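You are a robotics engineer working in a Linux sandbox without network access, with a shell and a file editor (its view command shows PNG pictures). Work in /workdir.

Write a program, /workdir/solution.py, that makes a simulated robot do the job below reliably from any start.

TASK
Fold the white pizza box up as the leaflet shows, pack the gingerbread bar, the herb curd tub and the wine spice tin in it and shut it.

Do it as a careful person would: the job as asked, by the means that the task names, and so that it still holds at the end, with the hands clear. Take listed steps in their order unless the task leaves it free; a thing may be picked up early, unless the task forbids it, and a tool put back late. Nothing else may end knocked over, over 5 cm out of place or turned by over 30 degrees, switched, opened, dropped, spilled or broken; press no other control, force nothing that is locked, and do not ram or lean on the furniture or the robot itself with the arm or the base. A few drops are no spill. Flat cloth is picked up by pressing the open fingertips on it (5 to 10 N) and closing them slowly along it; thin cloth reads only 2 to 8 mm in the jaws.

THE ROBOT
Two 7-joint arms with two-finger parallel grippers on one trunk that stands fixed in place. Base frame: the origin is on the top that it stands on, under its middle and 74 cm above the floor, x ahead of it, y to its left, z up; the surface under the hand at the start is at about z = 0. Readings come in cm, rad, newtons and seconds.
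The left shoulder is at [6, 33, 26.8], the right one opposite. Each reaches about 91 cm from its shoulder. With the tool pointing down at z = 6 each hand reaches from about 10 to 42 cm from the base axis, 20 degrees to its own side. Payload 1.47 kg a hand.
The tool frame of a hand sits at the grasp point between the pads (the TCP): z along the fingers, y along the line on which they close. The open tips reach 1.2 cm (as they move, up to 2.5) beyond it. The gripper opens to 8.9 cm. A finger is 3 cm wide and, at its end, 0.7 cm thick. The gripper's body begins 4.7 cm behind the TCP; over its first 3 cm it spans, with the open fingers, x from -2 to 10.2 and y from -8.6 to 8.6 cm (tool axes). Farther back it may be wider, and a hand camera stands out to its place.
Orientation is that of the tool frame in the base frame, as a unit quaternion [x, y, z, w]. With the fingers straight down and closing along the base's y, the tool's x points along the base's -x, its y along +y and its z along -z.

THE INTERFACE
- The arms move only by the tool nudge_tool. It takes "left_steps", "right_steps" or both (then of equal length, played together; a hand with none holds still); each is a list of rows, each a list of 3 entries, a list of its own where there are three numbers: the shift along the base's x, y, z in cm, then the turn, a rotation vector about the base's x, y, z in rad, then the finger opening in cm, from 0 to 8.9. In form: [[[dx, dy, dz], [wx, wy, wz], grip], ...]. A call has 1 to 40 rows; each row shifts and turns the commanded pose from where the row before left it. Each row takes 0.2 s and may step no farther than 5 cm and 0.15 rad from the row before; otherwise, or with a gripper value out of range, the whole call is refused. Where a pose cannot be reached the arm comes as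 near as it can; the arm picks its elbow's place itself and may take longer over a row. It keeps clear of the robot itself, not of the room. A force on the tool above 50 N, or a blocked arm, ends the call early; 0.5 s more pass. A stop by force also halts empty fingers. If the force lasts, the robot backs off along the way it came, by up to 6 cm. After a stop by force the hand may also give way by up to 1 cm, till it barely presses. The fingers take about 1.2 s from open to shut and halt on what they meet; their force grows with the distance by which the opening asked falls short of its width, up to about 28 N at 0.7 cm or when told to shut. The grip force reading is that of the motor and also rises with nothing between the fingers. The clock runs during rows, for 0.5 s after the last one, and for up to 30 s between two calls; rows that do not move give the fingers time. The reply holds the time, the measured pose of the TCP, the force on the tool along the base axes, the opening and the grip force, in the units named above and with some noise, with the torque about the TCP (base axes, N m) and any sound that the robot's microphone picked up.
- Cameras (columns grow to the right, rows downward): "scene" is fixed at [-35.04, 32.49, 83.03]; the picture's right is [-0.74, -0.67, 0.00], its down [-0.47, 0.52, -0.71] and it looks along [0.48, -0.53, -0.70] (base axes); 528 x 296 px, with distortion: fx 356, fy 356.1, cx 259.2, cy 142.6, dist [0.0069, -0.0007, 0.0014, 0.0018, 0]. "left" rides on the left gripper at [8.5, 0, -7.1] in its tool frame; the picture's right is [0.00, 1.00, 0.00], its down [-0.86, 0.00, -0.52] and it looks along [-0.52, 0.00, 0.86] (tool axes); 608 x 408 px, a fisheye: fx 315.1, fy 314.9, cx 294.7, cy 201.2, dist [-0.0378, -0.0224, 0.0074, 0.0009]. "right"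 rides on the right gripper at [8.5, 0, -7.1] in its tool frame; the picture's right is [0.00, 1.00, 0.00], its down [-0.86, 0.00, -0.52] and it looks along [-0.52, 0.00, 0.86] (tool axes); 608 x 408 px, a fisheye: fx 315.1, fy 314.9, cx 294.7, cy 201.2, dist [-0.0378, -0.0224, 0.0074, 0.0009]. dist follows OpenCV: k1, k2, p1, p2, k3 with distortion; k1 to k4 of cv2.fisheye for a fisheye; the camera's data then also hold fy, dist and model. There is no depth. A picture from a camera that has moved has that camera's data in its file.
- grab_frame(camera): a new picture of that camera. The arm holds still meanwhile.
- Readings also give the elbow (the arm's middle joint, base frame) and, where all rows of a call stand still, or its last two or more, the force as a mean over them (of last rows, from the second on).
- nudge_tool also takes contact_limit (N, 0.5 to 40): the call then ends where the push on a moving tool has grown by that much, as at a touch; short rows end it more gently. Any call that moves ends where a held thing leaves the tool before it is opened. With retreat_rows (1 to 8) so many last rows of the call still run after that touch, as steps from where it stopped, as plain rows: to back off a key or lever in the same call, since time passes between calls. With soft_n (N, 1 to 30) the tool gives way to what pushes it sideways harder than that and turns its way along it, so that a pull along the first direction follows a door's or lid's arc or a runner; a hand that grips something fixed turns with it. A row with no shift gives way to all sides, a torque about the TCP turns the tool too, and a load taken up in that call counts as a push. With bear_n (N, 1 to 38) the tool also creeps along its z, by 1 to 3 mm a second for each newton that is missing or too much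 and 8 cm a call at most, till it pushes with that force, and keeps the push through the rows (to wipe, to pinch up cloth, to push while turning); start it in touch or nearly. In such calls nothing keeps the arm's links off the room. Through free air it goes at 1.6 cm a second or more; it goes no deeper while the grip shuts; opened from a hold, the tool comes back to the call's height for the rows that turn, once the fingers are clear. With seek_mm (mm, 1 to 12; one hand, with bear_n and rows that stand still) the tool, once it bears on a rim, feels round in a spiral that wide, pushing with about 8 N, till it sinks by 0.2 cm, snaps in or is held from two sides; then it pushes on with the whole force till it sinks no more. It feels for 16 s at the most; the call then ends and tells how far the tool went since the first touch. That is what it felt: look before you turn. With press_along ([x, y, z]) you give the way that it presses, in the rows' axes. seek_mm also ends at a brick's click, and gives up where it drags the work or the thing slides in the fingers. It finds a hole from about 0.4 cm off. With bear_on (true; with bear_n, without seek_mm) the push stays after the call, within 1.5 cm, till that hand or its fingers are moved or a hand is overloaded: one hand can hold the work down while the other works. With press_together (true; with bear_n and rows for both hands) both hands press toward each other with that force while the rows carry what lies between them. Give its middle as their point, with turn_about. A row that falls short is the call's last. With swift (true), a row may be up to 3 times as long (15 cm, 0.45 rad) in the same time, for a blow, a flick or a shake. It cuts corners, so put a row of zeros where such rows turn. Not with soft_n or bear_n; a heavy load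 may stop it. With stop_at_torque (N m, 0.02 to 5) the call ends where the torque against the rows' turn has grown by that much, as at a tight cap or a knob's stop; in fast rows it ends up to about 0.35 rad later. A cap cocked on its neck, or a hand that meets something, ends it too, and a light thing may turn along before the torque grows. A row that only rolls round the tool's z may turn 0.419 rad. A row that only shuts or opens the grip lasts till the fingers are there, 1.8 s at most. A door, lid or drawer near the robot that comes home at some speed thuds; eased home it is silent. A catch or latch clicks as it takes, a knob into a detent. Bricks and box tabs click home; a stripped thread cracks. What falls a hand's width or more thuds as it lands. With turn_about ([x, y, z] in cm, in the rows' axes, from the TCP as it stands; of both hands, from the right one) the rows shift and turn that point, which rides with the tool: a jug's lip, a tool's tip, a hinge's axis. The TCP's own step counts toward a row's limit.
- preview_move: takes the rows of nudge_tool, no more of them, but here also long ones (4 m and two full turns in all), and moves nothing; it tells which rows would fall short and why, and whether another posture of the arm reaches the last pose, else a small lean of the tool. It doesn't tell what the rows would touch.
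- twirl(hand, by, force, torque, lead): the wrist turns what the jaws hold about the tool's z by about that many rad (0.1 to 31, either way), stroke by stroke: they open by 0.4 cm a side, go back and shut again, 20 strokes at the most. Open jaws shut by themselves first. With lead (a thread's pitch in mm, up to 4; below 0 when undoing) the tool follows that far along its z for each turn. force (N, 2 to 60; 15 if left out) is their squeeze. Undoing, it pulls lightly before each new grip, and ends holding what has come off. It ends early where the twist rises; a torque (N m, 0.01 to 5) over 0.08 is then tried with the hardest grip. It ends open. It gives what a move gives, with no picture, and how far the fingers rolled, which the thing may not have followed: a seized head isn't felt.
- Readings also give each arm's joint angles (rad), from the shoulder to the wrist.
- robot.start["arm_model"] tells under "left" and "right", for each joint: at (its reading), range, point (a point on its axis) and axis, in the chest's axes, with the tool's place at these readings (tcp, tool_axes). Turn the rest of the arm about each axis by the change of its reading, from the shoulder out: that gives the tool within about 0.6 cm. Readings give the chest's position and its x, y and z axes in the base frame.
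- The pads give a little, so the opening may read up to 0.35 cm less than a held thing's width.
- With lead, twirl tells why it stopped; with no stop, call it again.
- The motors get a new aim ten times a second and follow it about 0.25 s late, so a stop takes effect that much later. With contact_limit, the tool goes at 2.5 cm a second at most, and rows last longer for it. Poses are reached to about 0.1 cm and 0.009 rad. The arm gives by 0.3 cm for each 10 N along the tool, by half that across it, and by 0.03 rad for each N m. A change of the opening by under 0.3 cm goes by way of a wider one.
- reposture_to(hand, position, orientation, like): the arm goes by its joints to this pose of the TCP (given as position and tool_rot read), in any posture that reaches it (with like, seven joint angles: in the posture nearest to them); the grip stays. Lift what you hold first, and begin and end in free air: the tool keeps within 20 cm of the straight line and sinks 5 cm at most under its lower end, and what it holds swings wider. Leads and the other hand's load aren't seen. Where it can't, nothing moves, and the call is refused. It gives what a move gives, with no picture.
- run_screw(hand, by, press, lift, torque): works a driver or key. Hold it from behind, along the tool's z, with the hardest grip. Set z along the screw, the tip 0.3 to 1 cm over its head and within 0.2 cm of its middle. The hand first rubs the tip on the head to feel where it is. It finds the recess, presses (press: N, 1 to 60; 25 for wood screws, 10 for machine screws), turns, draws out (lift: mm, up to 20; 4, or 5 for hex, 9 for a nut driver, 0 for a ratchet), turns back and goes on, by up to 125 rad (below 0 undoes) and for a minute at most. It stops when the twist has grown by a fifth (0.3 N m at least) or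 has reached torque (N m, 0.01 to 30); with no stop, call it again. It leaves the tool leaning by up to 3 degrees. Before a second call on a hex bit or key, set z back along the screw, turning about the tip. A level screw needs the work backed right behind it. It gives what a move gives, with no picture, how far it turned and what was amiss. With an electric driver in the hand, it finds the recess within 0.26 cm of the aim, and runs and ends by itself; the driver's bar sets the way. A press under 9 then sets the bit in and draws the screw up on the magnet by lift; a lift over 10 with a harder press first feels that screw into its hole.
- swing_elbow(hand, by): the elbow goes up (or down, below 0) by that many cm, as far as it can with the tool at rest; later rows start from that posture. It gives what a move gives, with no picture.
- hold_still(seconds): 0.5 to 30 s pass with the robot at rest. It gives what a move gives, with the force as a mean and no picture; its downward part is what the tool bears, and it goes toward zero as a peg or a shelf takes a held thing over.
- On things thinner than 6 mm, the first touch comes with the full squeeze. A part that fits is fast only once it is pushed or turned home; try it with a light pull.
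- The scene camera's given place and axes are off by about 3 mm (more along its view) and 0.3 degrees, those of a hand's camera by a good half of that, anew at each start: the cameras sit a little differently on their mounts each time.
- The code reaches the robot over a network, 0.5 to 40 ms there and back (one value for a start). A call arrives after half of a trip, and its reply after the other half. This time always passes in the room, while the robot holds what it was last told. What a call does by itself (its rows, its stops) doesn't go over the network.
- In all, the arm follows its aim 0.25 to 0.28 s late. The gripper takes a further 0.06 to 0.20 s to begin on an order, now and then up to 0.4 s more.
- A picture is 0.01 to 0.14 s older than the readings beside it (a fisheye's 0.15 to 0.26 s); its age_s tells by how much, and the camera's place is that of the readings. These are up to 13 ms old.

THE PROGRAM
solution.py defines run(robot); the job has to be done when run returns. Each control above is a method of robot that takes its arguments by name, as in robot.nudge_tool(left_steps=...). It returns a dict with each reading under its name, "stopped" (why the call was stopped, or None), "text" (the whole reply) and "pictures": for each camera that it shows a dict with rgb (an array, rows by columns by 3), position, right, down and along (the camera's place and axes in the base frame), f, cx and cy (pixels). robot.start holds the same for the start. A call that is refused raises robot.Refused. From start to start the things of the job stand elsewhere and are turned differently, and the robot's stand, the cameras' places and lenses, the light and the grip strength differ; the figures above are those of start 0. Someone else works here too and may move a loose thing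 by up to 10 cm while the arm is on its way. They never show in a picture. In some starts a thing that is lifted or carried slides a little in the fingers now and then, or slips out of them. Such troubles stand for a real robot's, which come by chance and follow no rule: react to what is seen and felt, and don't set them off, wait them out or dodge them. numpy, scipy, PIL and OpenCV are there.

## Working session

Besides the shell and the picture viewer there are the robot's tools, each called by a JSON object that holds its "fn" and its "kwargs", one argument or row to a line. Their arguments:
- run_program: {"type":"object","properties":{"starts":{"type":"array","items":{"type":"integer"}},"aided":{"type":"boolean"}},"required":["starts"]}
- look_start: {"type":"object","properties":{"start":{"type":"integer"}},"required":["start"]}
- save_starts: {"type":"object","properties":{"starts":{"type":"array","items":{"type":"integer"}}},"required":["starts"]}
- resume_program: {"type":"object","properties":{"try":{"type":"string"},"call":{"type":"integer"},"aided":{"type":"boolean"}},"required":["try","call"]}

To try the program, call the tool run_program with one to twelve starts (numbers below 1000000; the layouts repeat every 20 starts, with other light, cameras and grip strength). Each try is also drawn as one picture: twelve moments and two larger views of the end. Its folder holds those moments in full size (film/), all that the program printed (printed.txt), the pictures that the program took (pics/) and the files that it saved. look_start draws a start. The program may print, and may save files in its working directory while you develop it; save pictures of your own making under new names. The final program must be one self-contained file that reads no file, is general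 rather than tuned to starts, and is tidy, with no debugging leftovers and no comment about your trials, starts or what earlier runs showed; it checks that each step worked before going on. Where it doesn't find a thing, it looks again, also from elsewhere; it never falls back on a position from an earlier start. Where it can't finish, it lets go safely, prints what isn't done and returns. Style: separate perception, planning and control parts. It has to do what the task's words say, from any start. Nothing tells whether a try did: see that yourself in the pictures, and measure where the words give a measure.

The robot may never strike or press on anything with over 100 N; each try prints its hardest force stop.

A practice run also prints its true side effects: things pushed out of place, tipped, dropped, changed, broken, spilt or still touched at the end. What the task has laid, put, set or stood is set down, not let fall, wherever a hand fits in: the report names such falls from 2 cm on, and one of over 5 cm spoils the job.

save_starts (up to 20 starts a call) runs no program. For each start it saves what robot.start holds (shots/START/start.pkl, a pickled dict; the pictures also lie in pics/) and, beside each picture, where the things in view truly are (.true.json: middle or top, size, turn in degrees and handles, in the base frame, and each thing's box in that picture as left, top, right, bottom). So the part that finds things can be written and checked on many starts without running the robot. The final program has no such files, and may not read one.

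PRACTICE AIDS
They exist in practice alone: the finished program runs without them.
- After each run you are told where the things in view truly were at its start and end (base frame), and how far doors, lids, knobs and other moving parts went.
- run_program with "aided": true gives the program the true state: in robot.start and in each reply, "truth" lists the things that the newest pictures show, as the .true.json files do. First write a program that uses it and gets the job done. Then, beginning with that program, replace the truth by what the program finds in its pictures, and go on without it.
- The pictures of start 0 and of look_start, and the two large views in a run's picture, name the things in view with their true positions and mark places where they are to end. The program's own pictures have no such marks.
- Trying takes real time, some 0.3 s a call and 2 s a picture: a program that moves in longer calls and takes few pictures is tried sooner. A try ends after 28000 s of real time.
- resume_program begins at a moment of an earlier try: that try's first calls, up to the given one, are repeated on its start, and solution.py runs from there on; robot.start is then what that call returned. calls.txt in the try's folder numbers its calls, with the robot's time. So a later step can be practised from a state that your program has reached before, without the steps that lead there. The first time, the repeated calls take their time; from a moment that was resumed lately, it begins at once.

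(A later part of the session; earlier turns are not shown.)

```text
truly, at the start (base frame, cm): white pizza box middle [17.8, -14.2, 0.2], turned 142.0 degrees; gingerbread bar middle [11.6, -58.3, 1.0], turned -127.0 degrees; white pizza box inside top [17.7, -14.3, 0.3], turned 142.0 degrees; herb curd tub middle [2.7, 11.5, 1.3], turned 141.0 degrees; wine spice tin middle [28.0, 12.2, 1.1], turned 5.0 degrees; leaflet middle [46.0, -11.0, 13.3], turned -96.0 degrees; white pizza box left front ear middle [33.0, -11.8, 0.2], turned to -0.0 degrees (shut 90.0, open 0.0); white pizza box inner wall middle [27.9, -1.1, 0.2], turned to 0.0 degrees (shut 90.0, open 0.0); white pizza box wall top middle [26.3, -3.3, 0.2], turned to -0.0 degrees (shut 90.0, open 0.0); white pizza box front wall middle [24.6, -5.4, 0.2], turned to -0.0 degrees (shut 90.0, open 0.0); white pizza box left side middle [26.1, -20.7, 0.2], turned to 0.0 degrees (shut 90.0, open 0.0); white pizza box right front ear middle [16.3, 1.2, 0.2], turned to -0.0 degrees (shut 90.0, open 0.0); white pizza box right side middle [9.4, -7.7, 0.2], turned to 0.0 degrees (shut 90.0, open 0.0); white pizza box left back ear middle [19.4, -29.3, 0.2], turned to 0.0 degrees (shut 90.0, open 0.0); white pizza box back wall middle [11.0, -22.9, 0.2], turned to -0.0 degrees (shut 90.0, open 0.0); white pizza box left lid wing middle [11.9, -37.4, 0.2], turned to 0.0 degrees (shut 90.0, open 0.0)
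truly, at the end (base frame, cm): leaflet middle [46.0, -11.0, 13.3], turned -96.0 degrees; white pizza box wall top middle [26.3, 22.7, 5.0], turned to 81.9 degrees (shut 90.0, open 0.0); white pizza box back wall middle [26.9, 5.7, 2.6], turned to 89.2 degrees (shut 90.0, open 0.0); white pizza box lid flap middle [26.3, 21.9, 3.1], turned to 89.6 degrees (shut 90.0, open 0.0); white pizza box front wall middle [26.3, 23.0, 2.6], turned to 89.5 degrees (shut 90.0, open 0.0); white pizza box inner wall middle [26.3, 22.3, 2.7], turned to 97.2 degrees (shut 90.0, open 0.0); white pizza box lid middle [26.6, 13.8, 5.0], turned to 90.4 degrees (shut 90.0, open 0.0); white pizza box right lid wing middle [18.8, 13.8, 3.2], turned to 87.6 degrees (shut 90.0, open 0.0); white pizza box right side middle [18.4, 14.0, 2.6], turned to 89.1 degrees (shut 90.0, open 0.0); white pizza box left side middle [34.7, 14.6, 2.6], turned to 89.7 degrees (shut 90.0, open 0.0)
truly, parts that move: white pizza box left front ear turns from 90 (shut) to 0 (open) degrees: -0 at the start, -78.9 to 162.6 on the way, 89.6 at the end; white pizza box inner wall turns from 90 (shut) to 0 (open) degrees: 0 at the start, 0 to 105 on the way, 97.2 at the end; white pizza box wall top turns from 90 (shut) to 0 (open) degrees: -0 at the start, -0 to 97 on the way, 81.9 at the end; white pizza box front wall turns from 90 (shut) to 0 (open) degrees: -0 at the start, -0 to 89.9 on the way, 89.5 at the end; white pizza box left side turns from 90 (shut) to 0 (open) degrees: 0 at the start, 0 to 161.5 on the way, 89.7 at the end; white pizza box right front ear turns from 90 (shut) to 0 (open) degrees: -0 at the start, -78.7 to 160.1 on the way, 89.6 at the end; white pizza box right side turns from 90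 (shut) to 0 (open) degrees: 0 at the start, 0 to 161.1 on the way, 89.1 at the end; white pizza box left back ear turns from 90 (shut) to 0 (open) degrees: 0 at the start, -78.9 to 164.9 on the way, 89.5 at the end

start 306: the program ran to its end; ended at 1154 s after 671 calls; force stops 0; side effects: none; picture: runs/086_start306/film.png
truly, at the start (base frame, cm): white pizza box middle [21.2, 4.0, 0.2], turned -175.0 degrees; gingerbread bar middle [21.7, -33.9, 1.0], turned -2.0 degrees; white pizza box inside top [21.2, 3.8, 0.3], turned -175.0 degrees; herb curd tub middle [23.3, 29.7, 1.3], turned 98.0 degrees; wine spice tin middle [29.3, 38.3, 1.1], turned -86.0 degrees; leaflet middle [49.1, -4.3, 13.3], turned -91.0 degrees; white pizza box left back ear middle [32.7, -6.0, 0.2], turned to 0.0 degrees (shut 90.0, open 0.0); white pizza box left side middle [31.7, 4.9, 0.2], turned to 0.0 degrees (shut 90.0, open 0.0); white pizza box left lid wing middle [32.7, -17.0, 0.2], turned to 0.0 degrees (shut 90.0, open 0.0); white pizza box back wall middle [22.2, -7.1, 0.2], turned to -0.0 degrees (shut 90.0, open 0.0); white pizza box lid middle [23.2, -17.6, 0.2], turned to 0.0 degrees (shut 90.0, open 0.0); white pizza box left front ear middle [30.7, 16.1, 0.2], turned to -0.0 degrees (shut 90.0, open 0.0); white pizza box inner wall middle [19.7, 20.4, 0.2], turned to 0.0 degrees (shut 90.0, open 0.0); white pizza box lid flap middle [24.1, -27.6, 0.2], turned to 0.0 degrees (shut 90.0, open 0.0); white pizza box wall top middle [19.9, 17.7, 0.2], turned to -0.0 degrees (shut 90.0, open 0.0); white pizza box front wall middle [20.2, 15.0, 0.2], turned to -0.0 degrees (shut 90.0, open 0.0)
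truly, at the end (base frame, cm): white pizza box wall top middle [26.2, 9.5, 5.0], turned to 82.3 degrees (shut 90.0, open 0.0); white pizza box front wall middle [26.2, 9.8, 2.6], turned to 89.4 degrees (shut 90.0, open 0.0); white pizza box lid flap middle [26.2, 8.8, 3.0], turned to 89.6 degrees (shut 90.0, open 0.0); white pizza box inner wall middle [26.2, 9.1, 2.7], turned to 96.8 degrees (shut 90.0, open 0.0); white pizza box lid middle [26.0, 0.6, 5.0], turned to 90.4 degrees (shut 90.0, open 0.0); white pizza box back wall middle [25.9, -7.5, 2.6], turned to 89.4 degrees (shut 90.0, open 0.0); leaflet middle [49.1, -4.3, 13.3], turned -91.0 degrees; white pizza box right lid wing middle [18.3, 1.1, 3.1], turned to 87.6 degrees (shut 90.0, open 0.0); white pizza box left side middle [34.2, 1.0, 2.6], turned to 89.8 degrees (shut 90.0, open 0.0); white pizza box right side middle [17.9, 1.3, 2.6], turned to 89.1 degrees (shut 90.0, open 0.0)
truly, parts that move: white pizza box left back ear turns from 90 (shut) to 0 (open) degrees: 0 at the start, -78.9 to 158.8 on the way, 89.5 at the end; white pizza box left side turns from 90 (shut) to 0 (open) degrees: 0 at the start, 0 to 161.4 on the way, 89.8 at the end; white pizza box left lid wing turns from 90 (shut) to 0 (open) degrees: 0 at the start, 0 to 125.4 on the way, 87.7 at the end; white pizza box back wall turns from 90 (shut) to 0 (open) degrees: -0 at the start, -2.7 to 90.5 on the way, 89.4 at the end; white pizza box lid turns from 90 (shut) to 0 (open) degrees: 0 at the start, -1.5 to 90.4 on the way, 90.4 at the end; white pizza box left front ear turns from 90 (shut) to 0 (open) degrees: -0 at the start, -78.8 to 164.9 on the way, 89.6 at the end; white pizza box inner wall turns from 90 (shut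) to 0 (open) degrees: 0 at the start, 0 to 109.4 on the way, 96.8 at the end; white pizza box lid flap turns from 90 (shut) to 0 (open) degrees: 0 at the start, -9 to 130.1 on the way, 89.6 at the end

start 307: the program ran to its end; ended at 1306 s after 755 calls; force stops 0; side effects: none; picture: runs/086_start307/film.png
truly, at the start (base frame, cm): white pizza box middle [16.3, -14.4, 0.2], turned 170.0 degrees; gingerbread bar middle [29.8, -62.7, 1.0], turned 36.0 degrees; white pizza box inside top [16.3, -14.6, 0.3], turned 170.0 degrees; herb curd tub middle [34.8, 9.8, 1.3], turned -58.0 degrees; wine spice tin middle [10.7, 13.0, 1.1], turned -13.0 degrees; leaflet middle [48.4, -19.9, 13.3], turned -93.0 degrees; white pizza box left front ear middle [28.7, -5.2, 0.2], turned to -0.0 degrees (shut 90.0, open 0.0); white pizza box left side middle [26.7, -16.3, 0.2], turned to 0.0 degrees (shut 90.0, open 0.0); white pizza box left lid wing middle [21.8, -37.7, 0.2], turned to 0.0 degrees (shut 90.0, open 0.0); white pizza box front wall middle [18.3, -3.5, 0.2], turned to -0.0 degrees (shut 90.0, open 0.0); white pizza box wall top middle [18.8, -0.8, 0.2], turned to -0.0 degrees (shut 90.0, open 0.0); white pizza box inner wall middle [19.3, 1.8, 0.2], turned to 0.0 degrees (shut 90.0, open 0.0); white pizza box left back ear middle [24.7, -27.1, 0.2], turned to 0.0 degrees (shut 90.0, open 0.0); white pizza box lid middle [12.5, -35.7, 0.2], turned to 0.0 degrees (shut 90.0, open 0.0); white pizza box lid flap middle [10.7, -45.6, 0.2], turned to 0.0 degrees (shut 90.0, open 0.0); white pizza box back wall middle [14.4, -25.3, 0.2], turned to -0.0 degrees (shut 90.0, open 0.0)
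truly, at the end (base frame, cm): white pizza box inside top [33.3, 10.1, 0.3], turned 166.0 degrees; white pizza box wall top middle [35.3, 18.3, 5.0], turned to 81.2 degrees (shut 90.0, open 0.0); white pizza box lid flap middle [35.2, 17.7, 3.2], turned to 91.1 degrees (shut 90.0, open 0.0); white pizza box front wall middle [35.4, 18.7, 2.6], turned to 89.5 degrees (shut 90.0, open 0.0); white pizza box inner wall middle [35.3, 18.0, 2.7], turned to 97.9 degrees (shut 90.0, open 0.0); white pizza box back wall middle [31.3, 1.8, 2.6], turned to 90.2 degrees (shut 90.0, open 0.0); white pizza box lid middle [33.3, 9.8, 5.1], turned to 89.0 degrees (shut 90.0, open 0.0); leaflet middle [48.4, -19.9, 13.3], turned -93.0 degrees; white pizza box right lid wing middle [25.8, 11.9, 3.2], turned to 87.7 degrees (shut 90.0, open 0.0); white pizza box right side middle [25.4, 12.2, 2.6], turned to 89.6 degrees (shut 90.0, open 0.0); white pizza box left side middle [41.3, 8.3, 2.6], turned to 89.6 degrees (shut 90.0, open 0.0)
truly, parts that move: white pizza box left front ear turns from 90 (shut) to 0 (open) degrees: -0 at the start, -78.3 to 165.1 on the way, 89.6 at the end; white pizza box left side turns from 90 (shut) to 0 (open) degrees: 0 at the start, 0 to 160.9 on the way, 89.6 at the end; white pizza box left lid wing turns from 90 (shut) to 0 (open) degrees: 0 at the start, 0 to 123.8 on the way, 87.7 at the end; white pizza box front wall turns from 90 (shut) to 0 (open) degrees: -0 at the start, -0 to 89.9 on the way, 89.5 at the end; white pizza box wall top turns from 90 (shut) to 0 (open) degrees: -0 at the start, -0.1 to 91.4 on the way, 81.2 at the end; white pizza box inner wall turns from 90 (shut) to 0 (open) degrees: 0 at the start, 0 to 109.3 on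 the way, 97.9 at the end; white pizza box left back ear turns from 90 (shut) to 0 (open) degrees: 0 at the start, -78.3 to 162.7 on the way, 89.7 at the end; white pizza box lid turns from 90 (shut) to 0 (open) degrees: 0 at the start, -2.9 to 89 on the way, 89 at the end
Could not pack the herb curd tub, as the fingers did not close on the herb curd tub.

start 308: the program ran to its end; ended at 1592 s after 897 calls; force stops 0; side effects: none; picture: runs/086_start308/film.png
truly, at the start (base frame, cm): white pizza box middle [10.6, -14.9, 0.2], turned -175.0 degrees; gingerbread bar middle [16.3, -57.3, 1.0], turned -49.0 degrees; white pizza box inside top [10.6, -15.1, 0.3], turned -175.0 degrees; herb curd tub middle [24.3, 17.0, 1.3], turned -111.0 degrees; wine spice tin middle [29.6, 6.4, 1.1], turned -75.0 degrees; leaflet middle [40.6, -24.4, 13.3], turned -94.0 degrees; white pizza box left front ear middle [20.2, -2.9, 0.2], turned to -0.0 degrees (shut 90.0, open 0.0); white pizza box left side middle [21.1, -14.1, 0.2], turned to 0.0 degrees (shut 90.0, open 0.0); white pizza box left back ear middle [22.0, -25.0, 0.2], turned to 0.0 degrees (shut 90.0, open 0.0); white pizza box front wall middle [9.7, -3.9, 0.2], turned to -0.0 degrees (shut 90.0, open 0.0); white pizza box wall top middle [9.5, -1.2, 0.2], turned to -0.0 degrees (shut 90.0, open 0.0); white pizza box left lid wing middle [21.9, -36.0, 0.2], turned to 0.0 degrees (shut 90.0, open 0.0); white pizza box inner wall middle [9.2, 1.5, 0.2], turned to 0.0 degrees (shut 90.0, open 0.0); white pizza box lid flap middle [13.2, -46.5, 0.2], turned to 0.0 degrees (shut 90.0, open 0.0); white pizza box back wall middle [11.5, -26.0, 0.2], turned to -0.0 degrees (shut 90.0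, open 0.0)
truly, at the end (base frame, cm): white pizza box inside top [25.6, 19.6, 0.3], turned -92.0 degrees; white pizza box right lid wing middle [25.3, 11.9, 3.2], turned to 87.8 degrees (shut 90.0, open 0.0); white pizza box left lid wing middle [25.8, 27.4, 3.2], turned to 87.8 degrees (shut 90.0, open 0.0); white pizza box right side middle [25.2, 11.5, 2.6], turned to 89.8 degrees (shut 90.0, open 0.0); white pizza box left side middle [25.7, 27.8, 2.6], turned to 89.8 degrees (shut 90.0, open 0.0); leaflet middle [40.6, -24.4, 13.3], turned -94.0 degrees; white pizza box lid middle [25.9, 19.6, 5.0], turned to 89.0 degrees (shut 90.0, open 0.0); white pizza box wall top middle [17.1, 19.9, 5.0], turned to 81.4 degrees (shut 90.0, open 0.0); white pizza box lid flap middle [17.8, 19.9, 3.1], turned to 91.2 degrees (shut 90.0, open 0.0); white pizza box back wall middle [34.1, 19.4, 2.6], turned to 90.5 degrees (shut 90.0, open 0.0); white pizza box inner wall middle [17.5, 19.9, 2.7], turned to 97.6 degrees (shut 90.0, open 0.0); white pizza box front wall middle [16.7, 19.9, 2.6], turned to 89.5 degrees (shut 90.0, open 0.0); wooden follower middle [20.0, 73.0, 2.0], turned -90.0 degrees; herb cheese middle [10.0, 71.7, 3.1], turned -90.0 degrees
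truly, parts that move: white pizza box left front ear turns from 90 (shut) to 0 (open) degrees: -0 at the start, -78.8 to 161.2 on the way, 89.6 at the end; white pizza box left side turns from 90 (shut) to 0 (open) degrees: 0 at the start, 0 to 161.1 on the way, 89.8 at the end; white pizza box left back ear turns from 90 (shut) to 0 (open) degrees: 0 at the start, -78.9 to 162.1 on the way, 90 at the end; white pizza box front wall turns from 90 (shut) to 0 (open) degrees: -0 at the start, -0 to 89.8 on the way, 89.5 at the end; white pizza box wall top turns from 90 (shut) to 0 (open) degrees: -0 at the start, -0.2 to 97.1 on the way, 81.4 at the end; white pizza box left lid wing turns from 90 (shut) to 0 (open) degrees: 0 at the start, 0 to 123.7 on the way, 87.8 at the end; white pizza box inner wall turns from 90 (shut) to 0 (open) degrees: 0 at the start, 0 to 107.1 on the way, 97.6 at the end; white pizza box lid flap turns from 90 (shut) to 0 (open) degrees: 0 at the start, -9 to 130.5 on the way, 91.2 at the end

start 310: the program ran to its end; ended at 1205 s after 677 calls; force stops 0; side effects: none; picture: runs/086_start310/film.png
truly, at the start (base frame, cm): white pizza box middle [15.3, 4.6, 0.2], turned -177.0 degrees; gingerbread bar middle [8.5, -56.4, 1.0], turned -122.0 degrees; white pizza box inside top [15.3, 4.4, 0.3], turned -177.0 degrees; herb curd tub middle [21.8, 33.5, 1.3], turned 17.0 degrees; wine spice tin middle [35.4, 23.0, 1.1], turned 66.0 degrees; leaflet middle [41.2, -22.7, 13.3], turned -105.0 degrees; white pizza box left back ear middle [26.3, -6.0, 0.2], turned to 0.0 degrees (shut 90.0, open 0.0); white pizza box left lid wing middle [25.9, -16.9, 0.2], turned to 0.0 degrees (shut 90.0, open 0.0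); white pizza box left front ear middle [25.4, 16.3, 0.2], turned to -0.0 degrees (shut 90.0, open 0.0); white pizza box left side middle [25.9, 5.1, 0.2], turned to 0.0 degrees (shut 90.0, open 0.0); white pizza box lid middle [16.3, -17.0, 0.2], turned to 0.0 degrees (shut 90.0, open 0.0); white pizza box back wall middle [15.8, -6.5, 0.2], turned to -0.0 degrees (shut 90.0, open 0.0); white pizza box inner wall middle [14.6, 21.1, 0.2], turned to 0.0 degrees (shut 90.0, open 0.0); white pizza box wall top middle [14.7, 18.4, 0.2], turned to -0.0 degrees (shut 90.0, open 0.0); white pizza box front wall middle [14.8, 15.6, 0.2], turned to -0.0 degrees (shut 90.0, open 0.0); white pizza box lid flap middle [16.7, -27.1, 0.2], turned to 0.0 degrees (shut 90.0, open 0.0)
truly, at the end (base frame, cm): white pizza box wall top middle [34.0, 32.7, 5.0], turned to 80.6 degrees (shut 90.0, open 0.0); white pizza box back wall middle [33.9, 15.6, 2.6], turned to 90.2 degrees (shut 90.0, open 0.0); white pizza box lid flap middle [34.0, 31.9, 3.2], turned to 91.2 degrees (shut 90.0, open 0.0); white pizza box front wall middle [34.0, 33.0, 2.6], turned to 89.5 degrees (shut 90.0, open 0.0); white pizza box inner wall middle [34.0, 32.3, 2.7], turned to 98.4 degrees (shut 90.0, open 0.0); leaflet middle [41.3, -22.8, 13.3], turned -105.0 degrees; white pizza box lid middle [33.9, 23.8, 5.1], turned to 88.9 degrees (shut 90.0, open 0.0); white pizza box right lid wing middle [26.2, 24.2, 3.2], turned to 87.6 degrees (shut 90.0, open 0.0); white pizza box right side middle [25.8, 24.3, 2.6], turned to 89.1 degrees (shut 90.0, open 0.0); white pizza box left side middle [42.1, 24.3, 2.6], turned to 89.5 degrees (shut 90.0, open 0.0)
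truly, parts that move: white pizza box left back ear turns from 90 (shut) to 0 (open) degrees: 0 at the start, -78.9 to 161.1 on the way, 89.6 at the end; white pizza box left lid wing turns from 90 (shut) to 0 (open) degrees: 0 at the start, 0 to 124.7 on the way, 87.6 at the end; white pizza box left front ear turns from 90 (shut) to 0 (open) degrees: -0 at the start, -78.9 to 163.2 on the way, 89.6 at the end; white pizza box left side turns from 90 (shut) to 0 (open) degrees: 0 at the start, 0 to 161.4 on the way, 89.5 at the end; white pizza box lid turns from 90 (shut) to 0 (open) degrees: 0 at the start, -1.4 to 88.9 on the way, 88.9 at the end; white pizza box back wall turns from 90 (shut) to 0 (open) degrees: -0 at the start, -2.6 to 90.6 on the way, 90.2 at the end; white pizza box inner wall turns from 90 (shut) to 0 (open) degrees: 0 at the start, 0 to 109 on the way, 98.4 at the end; white pizza box wall top turns from 90 (shut) to 0 (open) degrees: -0 at the start, -0 to 91.7 on the way, 80.6 at the end

start 312: the program ran to its end; ended at 1160 s after 661 calls; force stops 0; side effects: none; picture: runs/086_start312/film.png
truly, at the start (base frame, cm): white pizza box middle [15.7, -13.1, 0.2], turned -170.0 degrees; gingerbread bar middle [19.6, -63.2, 1.0], turned 105.0 degrees; white pizza box inside top [15.7, -13.2, 0.3], turned -170.0 degrees; herb curd tub middle [11.2, 11.8, 1.3], turned -131.0 degrees; wine spice tin middle [39.7, 9.8, 1.1], turned 177.0 degrees; leaflet middle [48.0, -26.2, 13.3], turned -90.0 degrees; white pizza box left side middle [26.1, -11.2, 0.2], turned to 0.0 degrees (shut 90.0, open 0.0); white pizza box left front ear middle [24.1, -0.1, 0.2], turned to -0.0 degrees (shut 90.0, open 0.0);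 white pizza box left back ear middle [28.1, -22.0, 0.2], turned to 0.0 degrees (shut 90.0, open 0.0); white pizza box left lid wing middle [29.1, -32.9, 0.2], turned to 0.0 degrees (shut 90.0, open 0.0); white pizza box lid flap middle [21.4, -44.3, 0.2], turned to 0.0 degrees (shut 90.0, open 0.0); white pizza box front wall middle [13.7, -2.2, 0.2], turned to -0.0 degrees (shut 90.0, open 0.0); white pizza box lid middle [19.6, -34.3, 0.2], turned to 0.0 degrees (shut 90.0, open 0.0); white pizza box wall top middle [13.2, 0.5, 0.2], turned to -0.0 degrees (shut 90.0, open 0.0); white pizza box inner wall middle [12.7, 3.2, 0.2], turned to 0.0 degrees (shut 90.0, open 0.0); white pizza box back wall middle [17.7, -24.0, 0.2], turned to -0.0 degrees (shut 90.0, open 0.0)
truly, at the end (base frame, cm): leaflet middle [48.0, -26.2, 13.3], turned -90.0 degrees; white pizza box wall top middle [28.9, 7.1, 5.0], turned to 82.4 degrees (shut 90.0, open 0.0); white pizza box lid flap middle [28.8, 6.4, 3.2], turned to 91.3 degrees (shut 90.0, open 0.0); white pizza box back wall middle [25.8, -9.6, 2.6], turned to 90.5 degrees (shut 90.0, open 0.0); white pizza box front wall middle [29.0, 7.4, 2.6], turned to 89.4 degrees (shut 90.0, open 0.0); white pizza box inner wall middle [28.8, 6.7, 2.7], turned to 96.7 degrees (shut 90.0, open 0.0); white pizza box lid middle [27.3, -1.5, 5.0], turned to 88.9 degrees (shut 90.0, open 0.0); white pizza box right lid wing middle [19.7, 0.2, 3.2], turned to 87.6 degrees (shut 90.0, open 0.0); white pizza box left side middle [35.5, -2.6, 2.6], turned to 89.2 degrees (shut 90.0, open 0.0); white pizza box right side middle [19.4, 0.4, 2.6], turned to 89.1 degrees (shut 90.0, open 0.0)
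truly, parts that move: white pizza box left side turns from 90 (shut) to 0 (open) degrees: 0 at the start, 0 to 161.2 on the way, 89.2 at the end; white pizza box left front ear turns from 90 (shut) to 0 (open) degrees: -0 at the start, -78.9 to 162.1 on the way, 89.6 at the end; white pizza box left back ear turns from 90 (shut) to 0 (open) degrees: 0 at the start, -78.8 to 159.6 on the way, 89.6 at the end; white pizza box left lid wing turns from 90 (shut) to 0 (open) degrees: 0 at the start, 0 to 124.3 on the way, 87.5 at the end; white pizza box lid flap turns from 90 (shut) to 0 (open) degrees: 0 at the start, -9.9 to 132.2 on the way, 91.3 at the end; white pizza box front wall turns from 90 (shut) to 0 (open) degrees: -0 at the start, -0 to 90.6 on the way, 89.4 at the end; white pizza box lid turns from 90 (shut) to 0 (open) degrees: 0 at the start, -1.6 to 88.9 on the way, 88.9 at the end; white pizza box wall top turns from 90 (shut) to 0 (open) degrees: -0 at the start, -0 to 97.1 on the way, 82.4 at the end

start 314: the program ran to its end; ended at 1391 s after 799 calls; force stops 0; side effects: none; picture: runs/086_start314/film.png
truly, at the start (base frame, cm): white pizza box middle [19.8, -13.2, 0.2], turned 169.0 degrees; gingerbread bar middle [6.9, -63.0, 1.0], turned 144.0 degrees; white pizza box inside top [19.8, -13.4, 0.3], turned 169.0 degrees; herb curd tub middle [15.8, 15.4, 1.3], turned 174.0 degrees; wine spice tin middle [33.8, 23.0, 1.1], turned -142.0 degrees; leaflet middle [46.7, -8.8, 13.3], turned -80.0 degrees; white pizza box left front ear middle [32.4, -4.2, 0.2], turned to -0.0 degrees (shut 90.0, open 0.0); white pizza box left side middle [30.2, -15.3, 0.2], turned to 0.0 degrees (shut 90.0, open 0.0);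 white pizza box wall top middle [22.5, 0.3, 0.2], turned to -0.0 degrees (shut 90.0, open 0.0); white pizza box front wall middle [22.0, -2.4, 0.2], turned to -0.0 degrees (shut 90.0, open 0.0); white pizza box inner wall middle [23.1, 3.0, 0.2], turned to 0.0 degrees (shut 90.0, open 0.0); white pizza box left lid wing middle [24.9, -36.6, 0.2], turned to 0.0 degrees (shut 90.0, open 0.0); white pizza box left back ear middle [28.0, -26.1, 0.2], turned to 0.0 degrees (shut 90.0, open 0.0); white pizza box right front ear middle [11.7, -0.1, 0.2], turned to -0.0 degrees (shut 90.0, open 0.0); white pizza box back wall middle [17.7, -24.1, 0.2], turned to -0.0 degrees (shut 90.0, open 0.0); white pizza box right side middle [9.5, -11.2, 0.2], turned to 0.0 degrees (shut 90.0, open 0.0)
truly, at the end (base frame, cm): white pizza box wall top middle [23.3, 19.5, 5.0], turned to 78.6 degrees (shut 90.0, open 0.0); white pizza box lid flap middle [23.2, 18.8, 3.1], turned to 91.0 degrees (shut 90.0, open 0.0); white pizza box front wall middle [23.3, 19.8, 2.6], turned to 89.5 degrees (shut 90.0, open 0.0); white pizza box inner wall middle [23.2, 19.1, 2.7], turned to 100.4 degrees (shut 90.0, open 0.0); white pizza box lid middle [22.1, 10.8, 5.0], turned to 89.3 degrees (shut 90.0, open 0.0); white pizza box back wall middle [21.0, 2.7, 2.6], turned to 90.4 degrees (shut 90.0, open 0.0); white pizza box right lid wing middle [14.4, 12.2, 3.1], turned to 87.7 degrees (shut 90.0, open 0.0); white pizza box right side middle [14.0, 12.3, 2.6], turned to 89.6 degrees (shut 90.0, open 0.0); white pizza box left side middle [30.3, 10.1, 2.6], turned to 89.1 degrees (shut 90.0, open 0.0); leaflet middle [46.7, -8.8, 13.3], turned -80.0 degrees
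truly, parts that move: white pizza box left front ear turns from 90 (shut) to 0 (open) degrees: -0 at the start, -78.9 to 158.7 on the way, 89.6 at the end; white pizza box left side turns from 90 (shut) to 0 (open) degrees: 0 at the start, 0 to 161.1 on the way, 89.1 at the end; white pizza box wall top turns from 90 (shut) to 0 (open) degrees: -0 at the start, -0 to 97.7 on the way, 78.6 at the end; white pizza box front wall turns from 90 (shut) to 0 (open) degrees: -0 at the start, -0 to 90.5 on the way, 89.5 at the end; white pizza box inner wall turns from 90 (shut) to 0 (open) degrees: 0 at the start, 0 to 108.9 on the way, 100.4 at the end; white pizza box left lid wing turns from 90 (shut) to 0 (open) degrees: 0 at the start, 0 to 124.2 on the way, 87.4 at the end; white pizza box left back ear turns from 90 (shut) to 0 (open) degrees: 0 at the start, -78.9 to 160 on the way, 89.8 at the end; white pizza box right front ear turns from 90 (shut) to 0 (open) degrees: -0 at the start, -78 to 163.9 on the way, 89.6 at the end

start 316: the program ran to its end; ended at 1516 s after 872 calls; force stops 0; side effects: none; picture: runs/086_start316/film.png
truly, at the start (base frame, cm): white pizza box middle [14.2, 15.1, 0.2], turned 163.0 degrees; gingerbread bar middle [16.2, -23.5, 1.0], turned 6.0 degrees; white pizza box inside top [14.2, 14.9, 0.3], turned 163.0 degrees; herb curd tub middle [38.8, 29.7, 1.3], turned -42.0 degrees; wine spice tin middle [29.7, 45.0, 1.1], turned 87.0 degrees; leaflet middle [43.5, 0.2, 13.3], turned -103.0 degrees; white pizza box inner wall middle [19.0, 30.8, 0.2], turned to 0.0 degrees (shut 90.0, open 0.0); white pizza box left front ear middle [27.6, 22.7, 0.2], turned to -0.0 degrees (shut 90.0, open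 0.0); white pizza box left side middle [24.3, 12.0, 0.2], turned to 0.0 degrees (shut 90.0, open 0.0); white pizza box left back ear middle [21.1, 1.4, 0.2], turned to 0.0 degrees (shut 90.0, open 0.0); white pizza box wall top middle [18.2, 28.3, 0.2], turned to -0.0 degrees (shut 90.0, open 0.0); white pizza box front wall middle [17.4, 25.7, 0.2], turned to -0.0 degrees (shut 90.0, open 0.0); white pizza box left lid wing middle [17.0, -8.7, 0.2], turned to 0.0 degrees (shut 90.0, open 0.0)
truly, at the end (base frame, cm): white pizza box middle [17.8, 15.9, 0.2], turned -105.0 degrees; gingerbread bar middle [22.7, 14.5, 1.3], turned 78.0 degrees; white pizza box inside top [17.9, 15.9, 0.3], turned -105.0 degrees; herb curd tub middle [14.8, 13.2, 1.6], turned -72.0 degrees; wine spice tin middle [16.5, 19.7, 1.4], turned 27.0 degrees; white pizza box lid flap middle [40.3, 9.9, 16.5], turned to 58.0 degrees (shut 90.0, open 0.0); white pizza box right lid wing middle [32.4, 3.2, 10.0], turned to 63.5 degrees (shut 90.0, open 0.0); white pizza box left lid wing middle [36.7, 19.7, 10.0], turned to 64.0 degrees (shut 90.0, open 0.0); white pizza box lid middle [35.5, 11.2, 8.6], turned to 16.5 degrees (shut 90.0, open 0.0); leaflet middle [43.5, 0.2, 13.3], turned -103.0 degrees; white pizza box left side middle [19.9, 23.8, 2.6], turned to 89.4 degrees (shut 90.0, open 0.0); white pizza box left back ear middle [27.5, 19.0, 2.6], turned to 83.8 degrees (shut 90.0, open 0.0); white pizza box right back ear middle [24.7, 8.4, 2.6], turned to 84.1 degrees (shut 90.0, open 0.0); white pizza box back wall middle [28.2, 13.2, 1.4], turned to 30.7 degrees (shut 90.0, open 0.0); white pizza box wall top middle [9.7, 18.0, 5.0], turned to 82.5 degrees (shut 90.0, open 0.0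); white pizza box inner wall middle [10.1, 17.9, 2.7], turned to 96.5 degrees (shut 90.0, open 0.0)
truly, parts that move: white pizza box inner wall turns from 90 (shut) to 0 (open) degrees: 0 at the start, 0 to 108.9 on the way, 96.5 at the end; white pizza box left front ear turns from 90 (shut) to 0 (open) degrees: -0 at the start, -77.4 to 169.9 on the way, 89.6 at the end; white pizza box left side turns from 90 (shut) to 0 (open) degrees: 0 at the start, 0 to 160.6 on the way, 89.4 at the end; white pizza box left back ear turns from 90 (shut) to 0 (open) degrees: 0 at the start, -77.3 to 161.9 on the way, 83.8 at the end; white pizza box wall top turns from 90 (shut) to 0 (open) degrees: -0 at the start, -0 to 97.3 on the way, 82.5 at the end; white pizza box front wall turns from 90 (shut) to 0 (open) degrees: -0 at the start, -0 to 90.5 on the way, 89.4 at the end; white pizza box left lid wing turns from 90 (shut) to 0 (open) degrees: 0 at the start, 0 to 125 on the way, 64 at the end; white pizza box back wall turns from 90 (shut) to 0 (open) degrees: -0 at the start, -2.6 to 90.5 on the way, 30.7 at the end
Could not lower the lid with its wings inside, as there is no room for it.
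Could not lower the lid with its wings inside, as there is no room for it.
Could not lower the lid with its wings inside, as there is no room for it.
Could not lower the lid with its wings inside, as there is no room for it.
Could not lower the lid with its wings inside, as there is no room for it.
Could not lower the lid with its wings inside, as there is no room for it.
Could not lower the lid with its wings inside, as there is no room for it.
Could not lower the lid with its wings inside, as there is no room for it.
Stopped, as tucking the lid in does not succeed. Not done: tucking the lid in, pressing the lid shut.

start 319: the program ran to its end; ended at 1196 s after 699 calls; force stops 0; side effects: none; picture: runs/086_start319/film.png
truly, at the start (base frame, cm): white pizza box middle [18.1, -10.5, 0.2], turned -172.0 degrees; gingerbread bar middle [17.9, -55.7, 1.0], turned -16.0 degrees; white pizza box inside top [18.1, -10.6, 0.3], turned -172.0 degrees; herb curd tub middle [15.7, 18.2, 1.3], turned -135.0 degrees; wine spice tin middle [38.1, 0.9, 1.1], turned 36.0 degrees; leaflet middle [44.3, -26.9, 13.3], turned -97.0 degrees; white pizza box left side middle [28.5, -9.0, 0.2], turned to 0.0 degrees (shut 90.0, open 0.0); white pizza box left front ear middle [27.0, 2.1, 0.2], turned to -0.0 degrees (shut 90.0, open 0.0); white pizza box left back ear middle [30.0, -19.9, 0.2], turned to 0.0 degrees (shut 90.0, open 0.0); white pizza box lid flap middle [22.4, -41.9, 0.2], turned to 0.0 degrees (shut 90.0, open 0.0); white pizza box front wall middle [16.5, 0.5, 0.2], turned to -0.0 degrees (shut 90.0, open 0.0); white pizza box back wall middle [19.6, -21.4, 0.2], turned to -0.0 degrees (shut 90.0, open 0.0); white pizza box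 wall top middle [16.2, 3.2, 0.2], turned to -0.0 degrees (shut 90.0, open 0.0); white pizza box inner wall middle [15.8, 5.9, 0.2], turned to 0.0 degrees (shut 90.0, open 0.0); white pizza box left lid wing middle [30.6, -30.9, 0.2], turned to 0.0 degrees (shut 90.0, open 0.0); white pizza box lid middle [21.1, -31.9, 0.2], turned to 0.0 degrees (shut 90.0, open 0.0)
truly, at the end (base frame, cm): white pizza box left lid wing middle [31.7, 27.2, 3.2], turned to 87.8 degrees (shut 90.0, open 0.0); white pizza box left side middle [31.3, 27.5, 2.6], turned to 89.8 degrees (shut 90.0, open 0.0); white pizza box lid middle [34.1, 19.8, 5.0], turned to 90.9 degrees (shut 90.0, open 0.0); white pizza box right lid wing middle [35.9, 12.3, 3.2], turned to 87.6 degrees (shut 90.0, open 0.0); white pizza box wall top middle [25.5, 17.4, 5.0], turned to 79.8 degrees (shut 90.0, open 0.0); white pizza box right side middle [35.8, 11.8, 2.6], turned to 89.1 degrees (shut 90.0, open 0.0); white pizza box back wall middle [41.9, 22.0, 2.6], turned to 88.5 degrees (shut 90.0, open 0.0); white pizza box lid flap middle [26.3, 17.6, 3.2], turned to 88.9 degrees (shut 90.0, open 0.0); white pizza box inner wall middle [25.9, 17.5, 2.7], turned to 99.2 degrees (shut 90.0, open 0.0); white pizza box front wall middle [25.2, 17.3, 2.6], turned to 89.5 degrees (shut 90.0, open 0.0)
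truly, parts that move: white pizza box left side turns from 90 (shut) to 0 (open) degrees: 0 at the start, 0 to 161.2 on the way, 89.8 at the end; white pizza box left front ear turns from 90 (shut) to 0 (open) degrees: -0 at the start, -78.8 to 161 on the way, 89.6 at the end; white pizza box left back ear turns from 90 (shut) to 0 (open) degrees: 0 at the start, -78.9 to 159.3 on the way, 89.5 at the end; white pizza box lid flap turns from 90 (shut) to 0 (open) degrees: 0 at the start, -9.4 to 130.9 on the way, 88.9 at the end; white pizza box front wall turns from 90 (shut) to 0 (open) degrees: -0 at the start, -0 to 89.9 on the way, 89.5 at the end; white pizza box back wall turns from 90 (shut) to 0 (open) degrees: -0 at the start, -0.3 to 90.5 on the way, 88.5 at the end; white pizza box wall top turns from 90 (shut) to 0 (open) degrees: -0 at the start, -0 to 87.4 on the way, 79.8 at the end; white pizza box inner wall turns from 90 (shut) to 0 (open) degrees: 0 at the start, 0 to 109 on the way, 99.2 at the end
Could not pack the gingerbread bar, as the load slipped out of the fingers.
```

View /workdir/runs/086_start316/film.png

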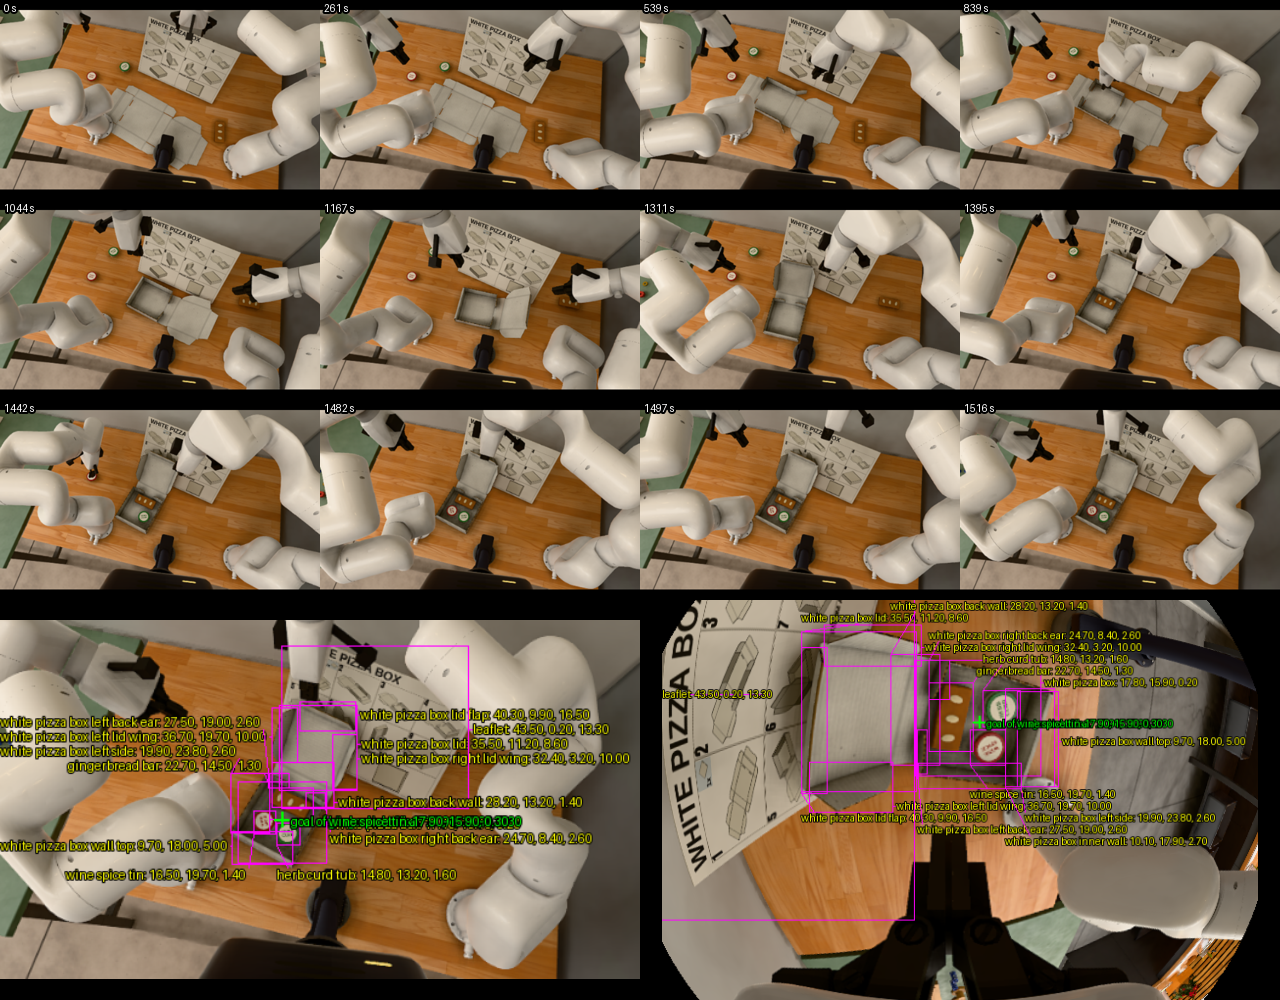

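View /workdir/runs/086_start307/film.png

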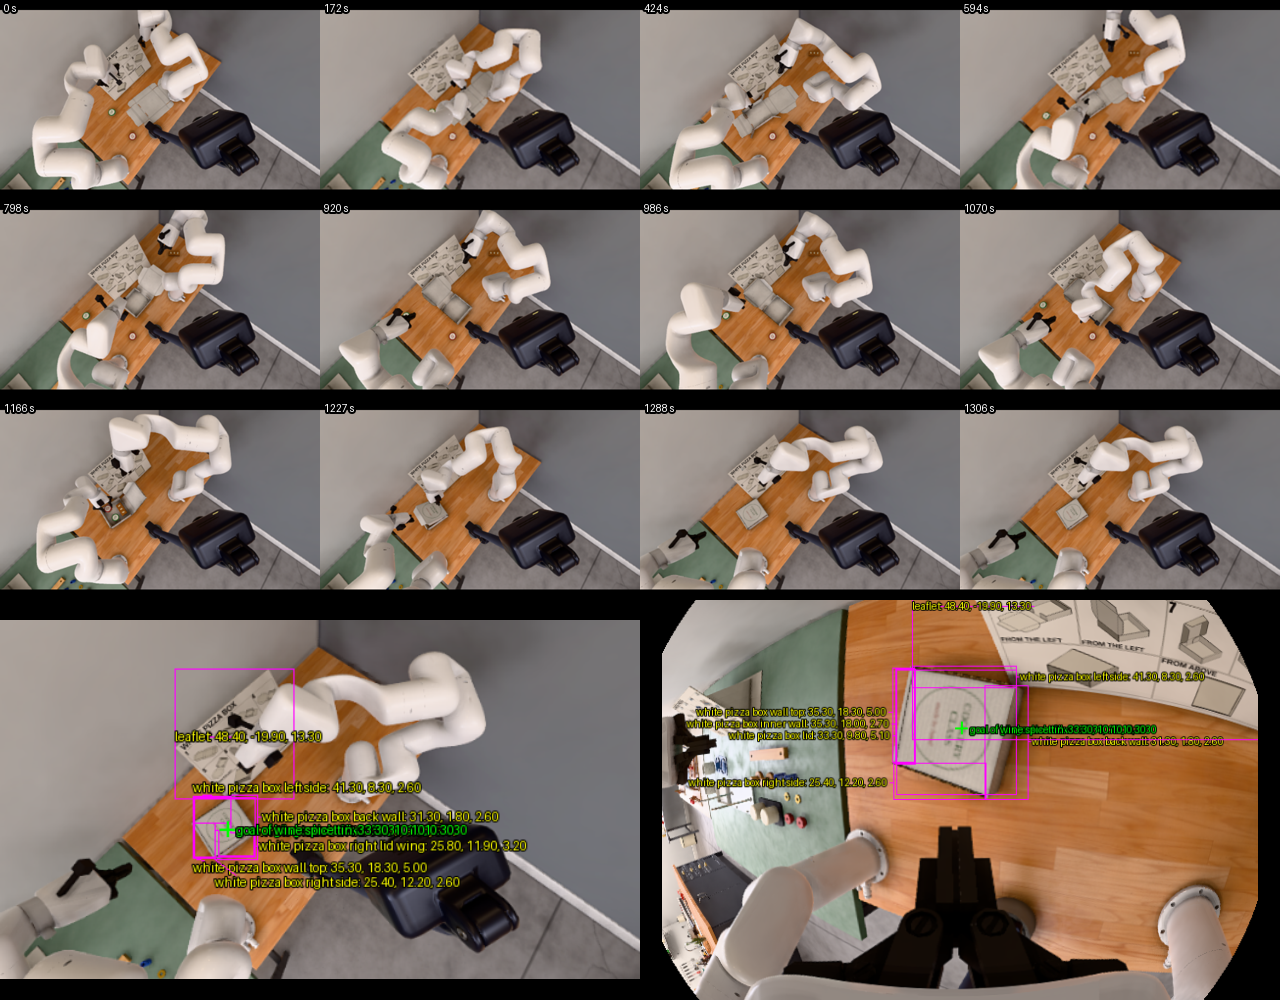

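```bash
cd /workdir && sed -n 193,300p src/70_job.py && grep -n "def lower_step\|def lid_down\|lower_lid" src/*.py; tail -60 runs/086_start316/calls.txt | cut -c1-110 | head -70
```

```text
    def stage(self, step, later, *toll):
        """Clears the goods away and slides the box until a step can be done, and gives its plan."""
        slides, hoped = 0, np.inf
        for _ in range(9):
            plan = self.stager.plan(step, later, slides == 0, *toll)
            if plan.cost > hoped and slides < 4:
                plan = self.stager.plan(step, later, True, *toll)
            if plan.cost > 2 * CLASH:
                break
            if plan.in_the_way:
                self.transfer(plan.in_the_way[0], partial(self.router.parking, needed=plan.balls))
            elif plan.slide:
                self.hover(plan.slide.cast, plan.slide.places[::2])
                self.work.slide(plan.slide)
                slides, hoped = slides + 1, min(plan.cost - plan.slide.cost + 3, CLASH)
            else:
                return plan
            self.look()
        raise Trouble("there is no room for it")

    def hover(self, cast, places=None):
        """Takes the hands to their motions; a hand that has none keeps clear at all the places."""
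        box = self.world.box
        goals = {hand: motion.keys[0].carried(box.frame) for hand, motion in cast}
        if len(cast) == 2:
            self.pilot.go_both(goals)
        else:
            (hand, motion), = cast
            frames = on_table([box.place] if places is None else places)
            self.pilot.make_way_for(hand, [way.carried(frame) for frame in frames for way in motion.trail])
            self.pilot.go(hand, goals[hand])
        self.lookout.confirm_box()

    def pack(self, good):
        world, router, step = self.world, self.router, berth_step(good)
        for _ in range(self.TRIES):
            with self.recovering(step):
                self.stage(step, foreseen(world.box, self.tasks), partial(router.awkwardness, good))
                self.transfer(good, router.packing)
            self.look()
            place = world.box.from_base(world.loose[good])
            if lies_well(good, place, [each for each in world.unpacked() if each is not good]):
                del world.loose[good]
                world.packed[good] = place
                return
        raise Trouble(f"the {good.name} does not get into the box")

    def transfer(self, good, plan_carry):
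        """Carries a good as planned from its picks, after a close look at it."""
        pilot = self.pilot
        carry = plan_carry(good, self.router.picks(good))
        if carry.cost > 2 * CLASH:
            raise Trouble(f"there is no room to carry the {good.name}")
        hand = carry.pick.hand
        pilot.make_way_for(hand, [carry.hover, *carry.path[::2], carry.release.shifted(7 * Z)])
        pilot.go(hand, carry.hover)
        self.lookout.confirm_box()
        self.lookout.confirm_good(hand, good)
        carry = self.router.carry(good, carry.pick, carry.goal, carry.floor)
        pilot.go(hand, carry.hover)
        del self.world.loose[good]
        self.work.take(good, carry)
        self.work.bring(good, carry, self.lookout.confirm_box if carry.floor else lambda: None)
        self.lookout.confirm_release(hand, good, carry.goal, carry.floor)


def run(robot):
    job = Job(robot)
    try:
        job.run()
    except (Trouble, robot.Refused) as trouble:
        print(f"Stopped, as {trouble}. Not done: {', '.join(job.undone())}.")
        job.pilot.let_go()
src/40_motions.py:526:        return Step("lower the lid with its wings inside", "lower_lid", either_way(*pegs),
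src/60_control.py:461:    def lower_lid(self, *pegs):
813 1457.2 s grab_frame
814 1464.3 s nudge_tool
815 1465.7 s nudge_tool
816 1467.2 s nudge_tool
817 1468.2 s hold_still
818 1468.2 s grab_frame
819 1470.2 s reposture_to
820 1471.9 s nudge_tool
821 1472.9 s hold_still
822 1472.9 s grab_frame
823 1473.0 s grab_frame
824 1473.0 s grab_frame
825 1475.3 s reposture_to
826 1476.4 s reposture_to
827 1477.4 s hold_still
828 1477.4 s grab_frame
829 1477.4 s grab_frame
830 1477.5 s grab_frame
831 1480.2 s reposture_to
832 1481.2 s reposture_to
833 1482.2 s hold_still
834 1482.2 s grab_frame
835 1482.3 s grab_frame
836 1482.3 s grab_frame
837 1485.3 s reposture_to
838 1486.3 s reposture_to
839 1487.3 s hold_still
840 1487.3 s grab_frame
841 1487.4 s grab_frame
842 1487.4 s grab_frame
843 1489.8 s reposture_to
844 1490.9 s reposture_to
845 1491.9 s hold_still
846 1492.0 s grab_frame
847 1492.0 s grab_frame
848 1492.0 s grab_frame
849 1495.0 s reposture_to
850 1496.0 s reposture_to
851 1497.0 s hold_still
852 1497.0 s grab_frame
853 1497.1 s grab_frame
854 1497.1 s grab_frame
855 1499.6 s reposture_to
856 1500.8 s reposture_to
857 1501.8 s hold_still
858 1501.8 s grab_frame
859 1501.8 s grab_frame
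860 1501.9 s grab_frame
861 1505.2 s reposture_to
862 1506.2 s reposture_to
863 1507.2 s hold_still
864 1507.2 s grab_frame
865 1507.2 s grab_frame
866 1507.2 s grab_frame
867 1513.6 s reposture_to
868 1515.2 s reposture_to
869 1516.3 s hold_still
870 1516.3 s grab_frame
871 1516.3 s grab_frame
872 1516.3 s grab_frame
```

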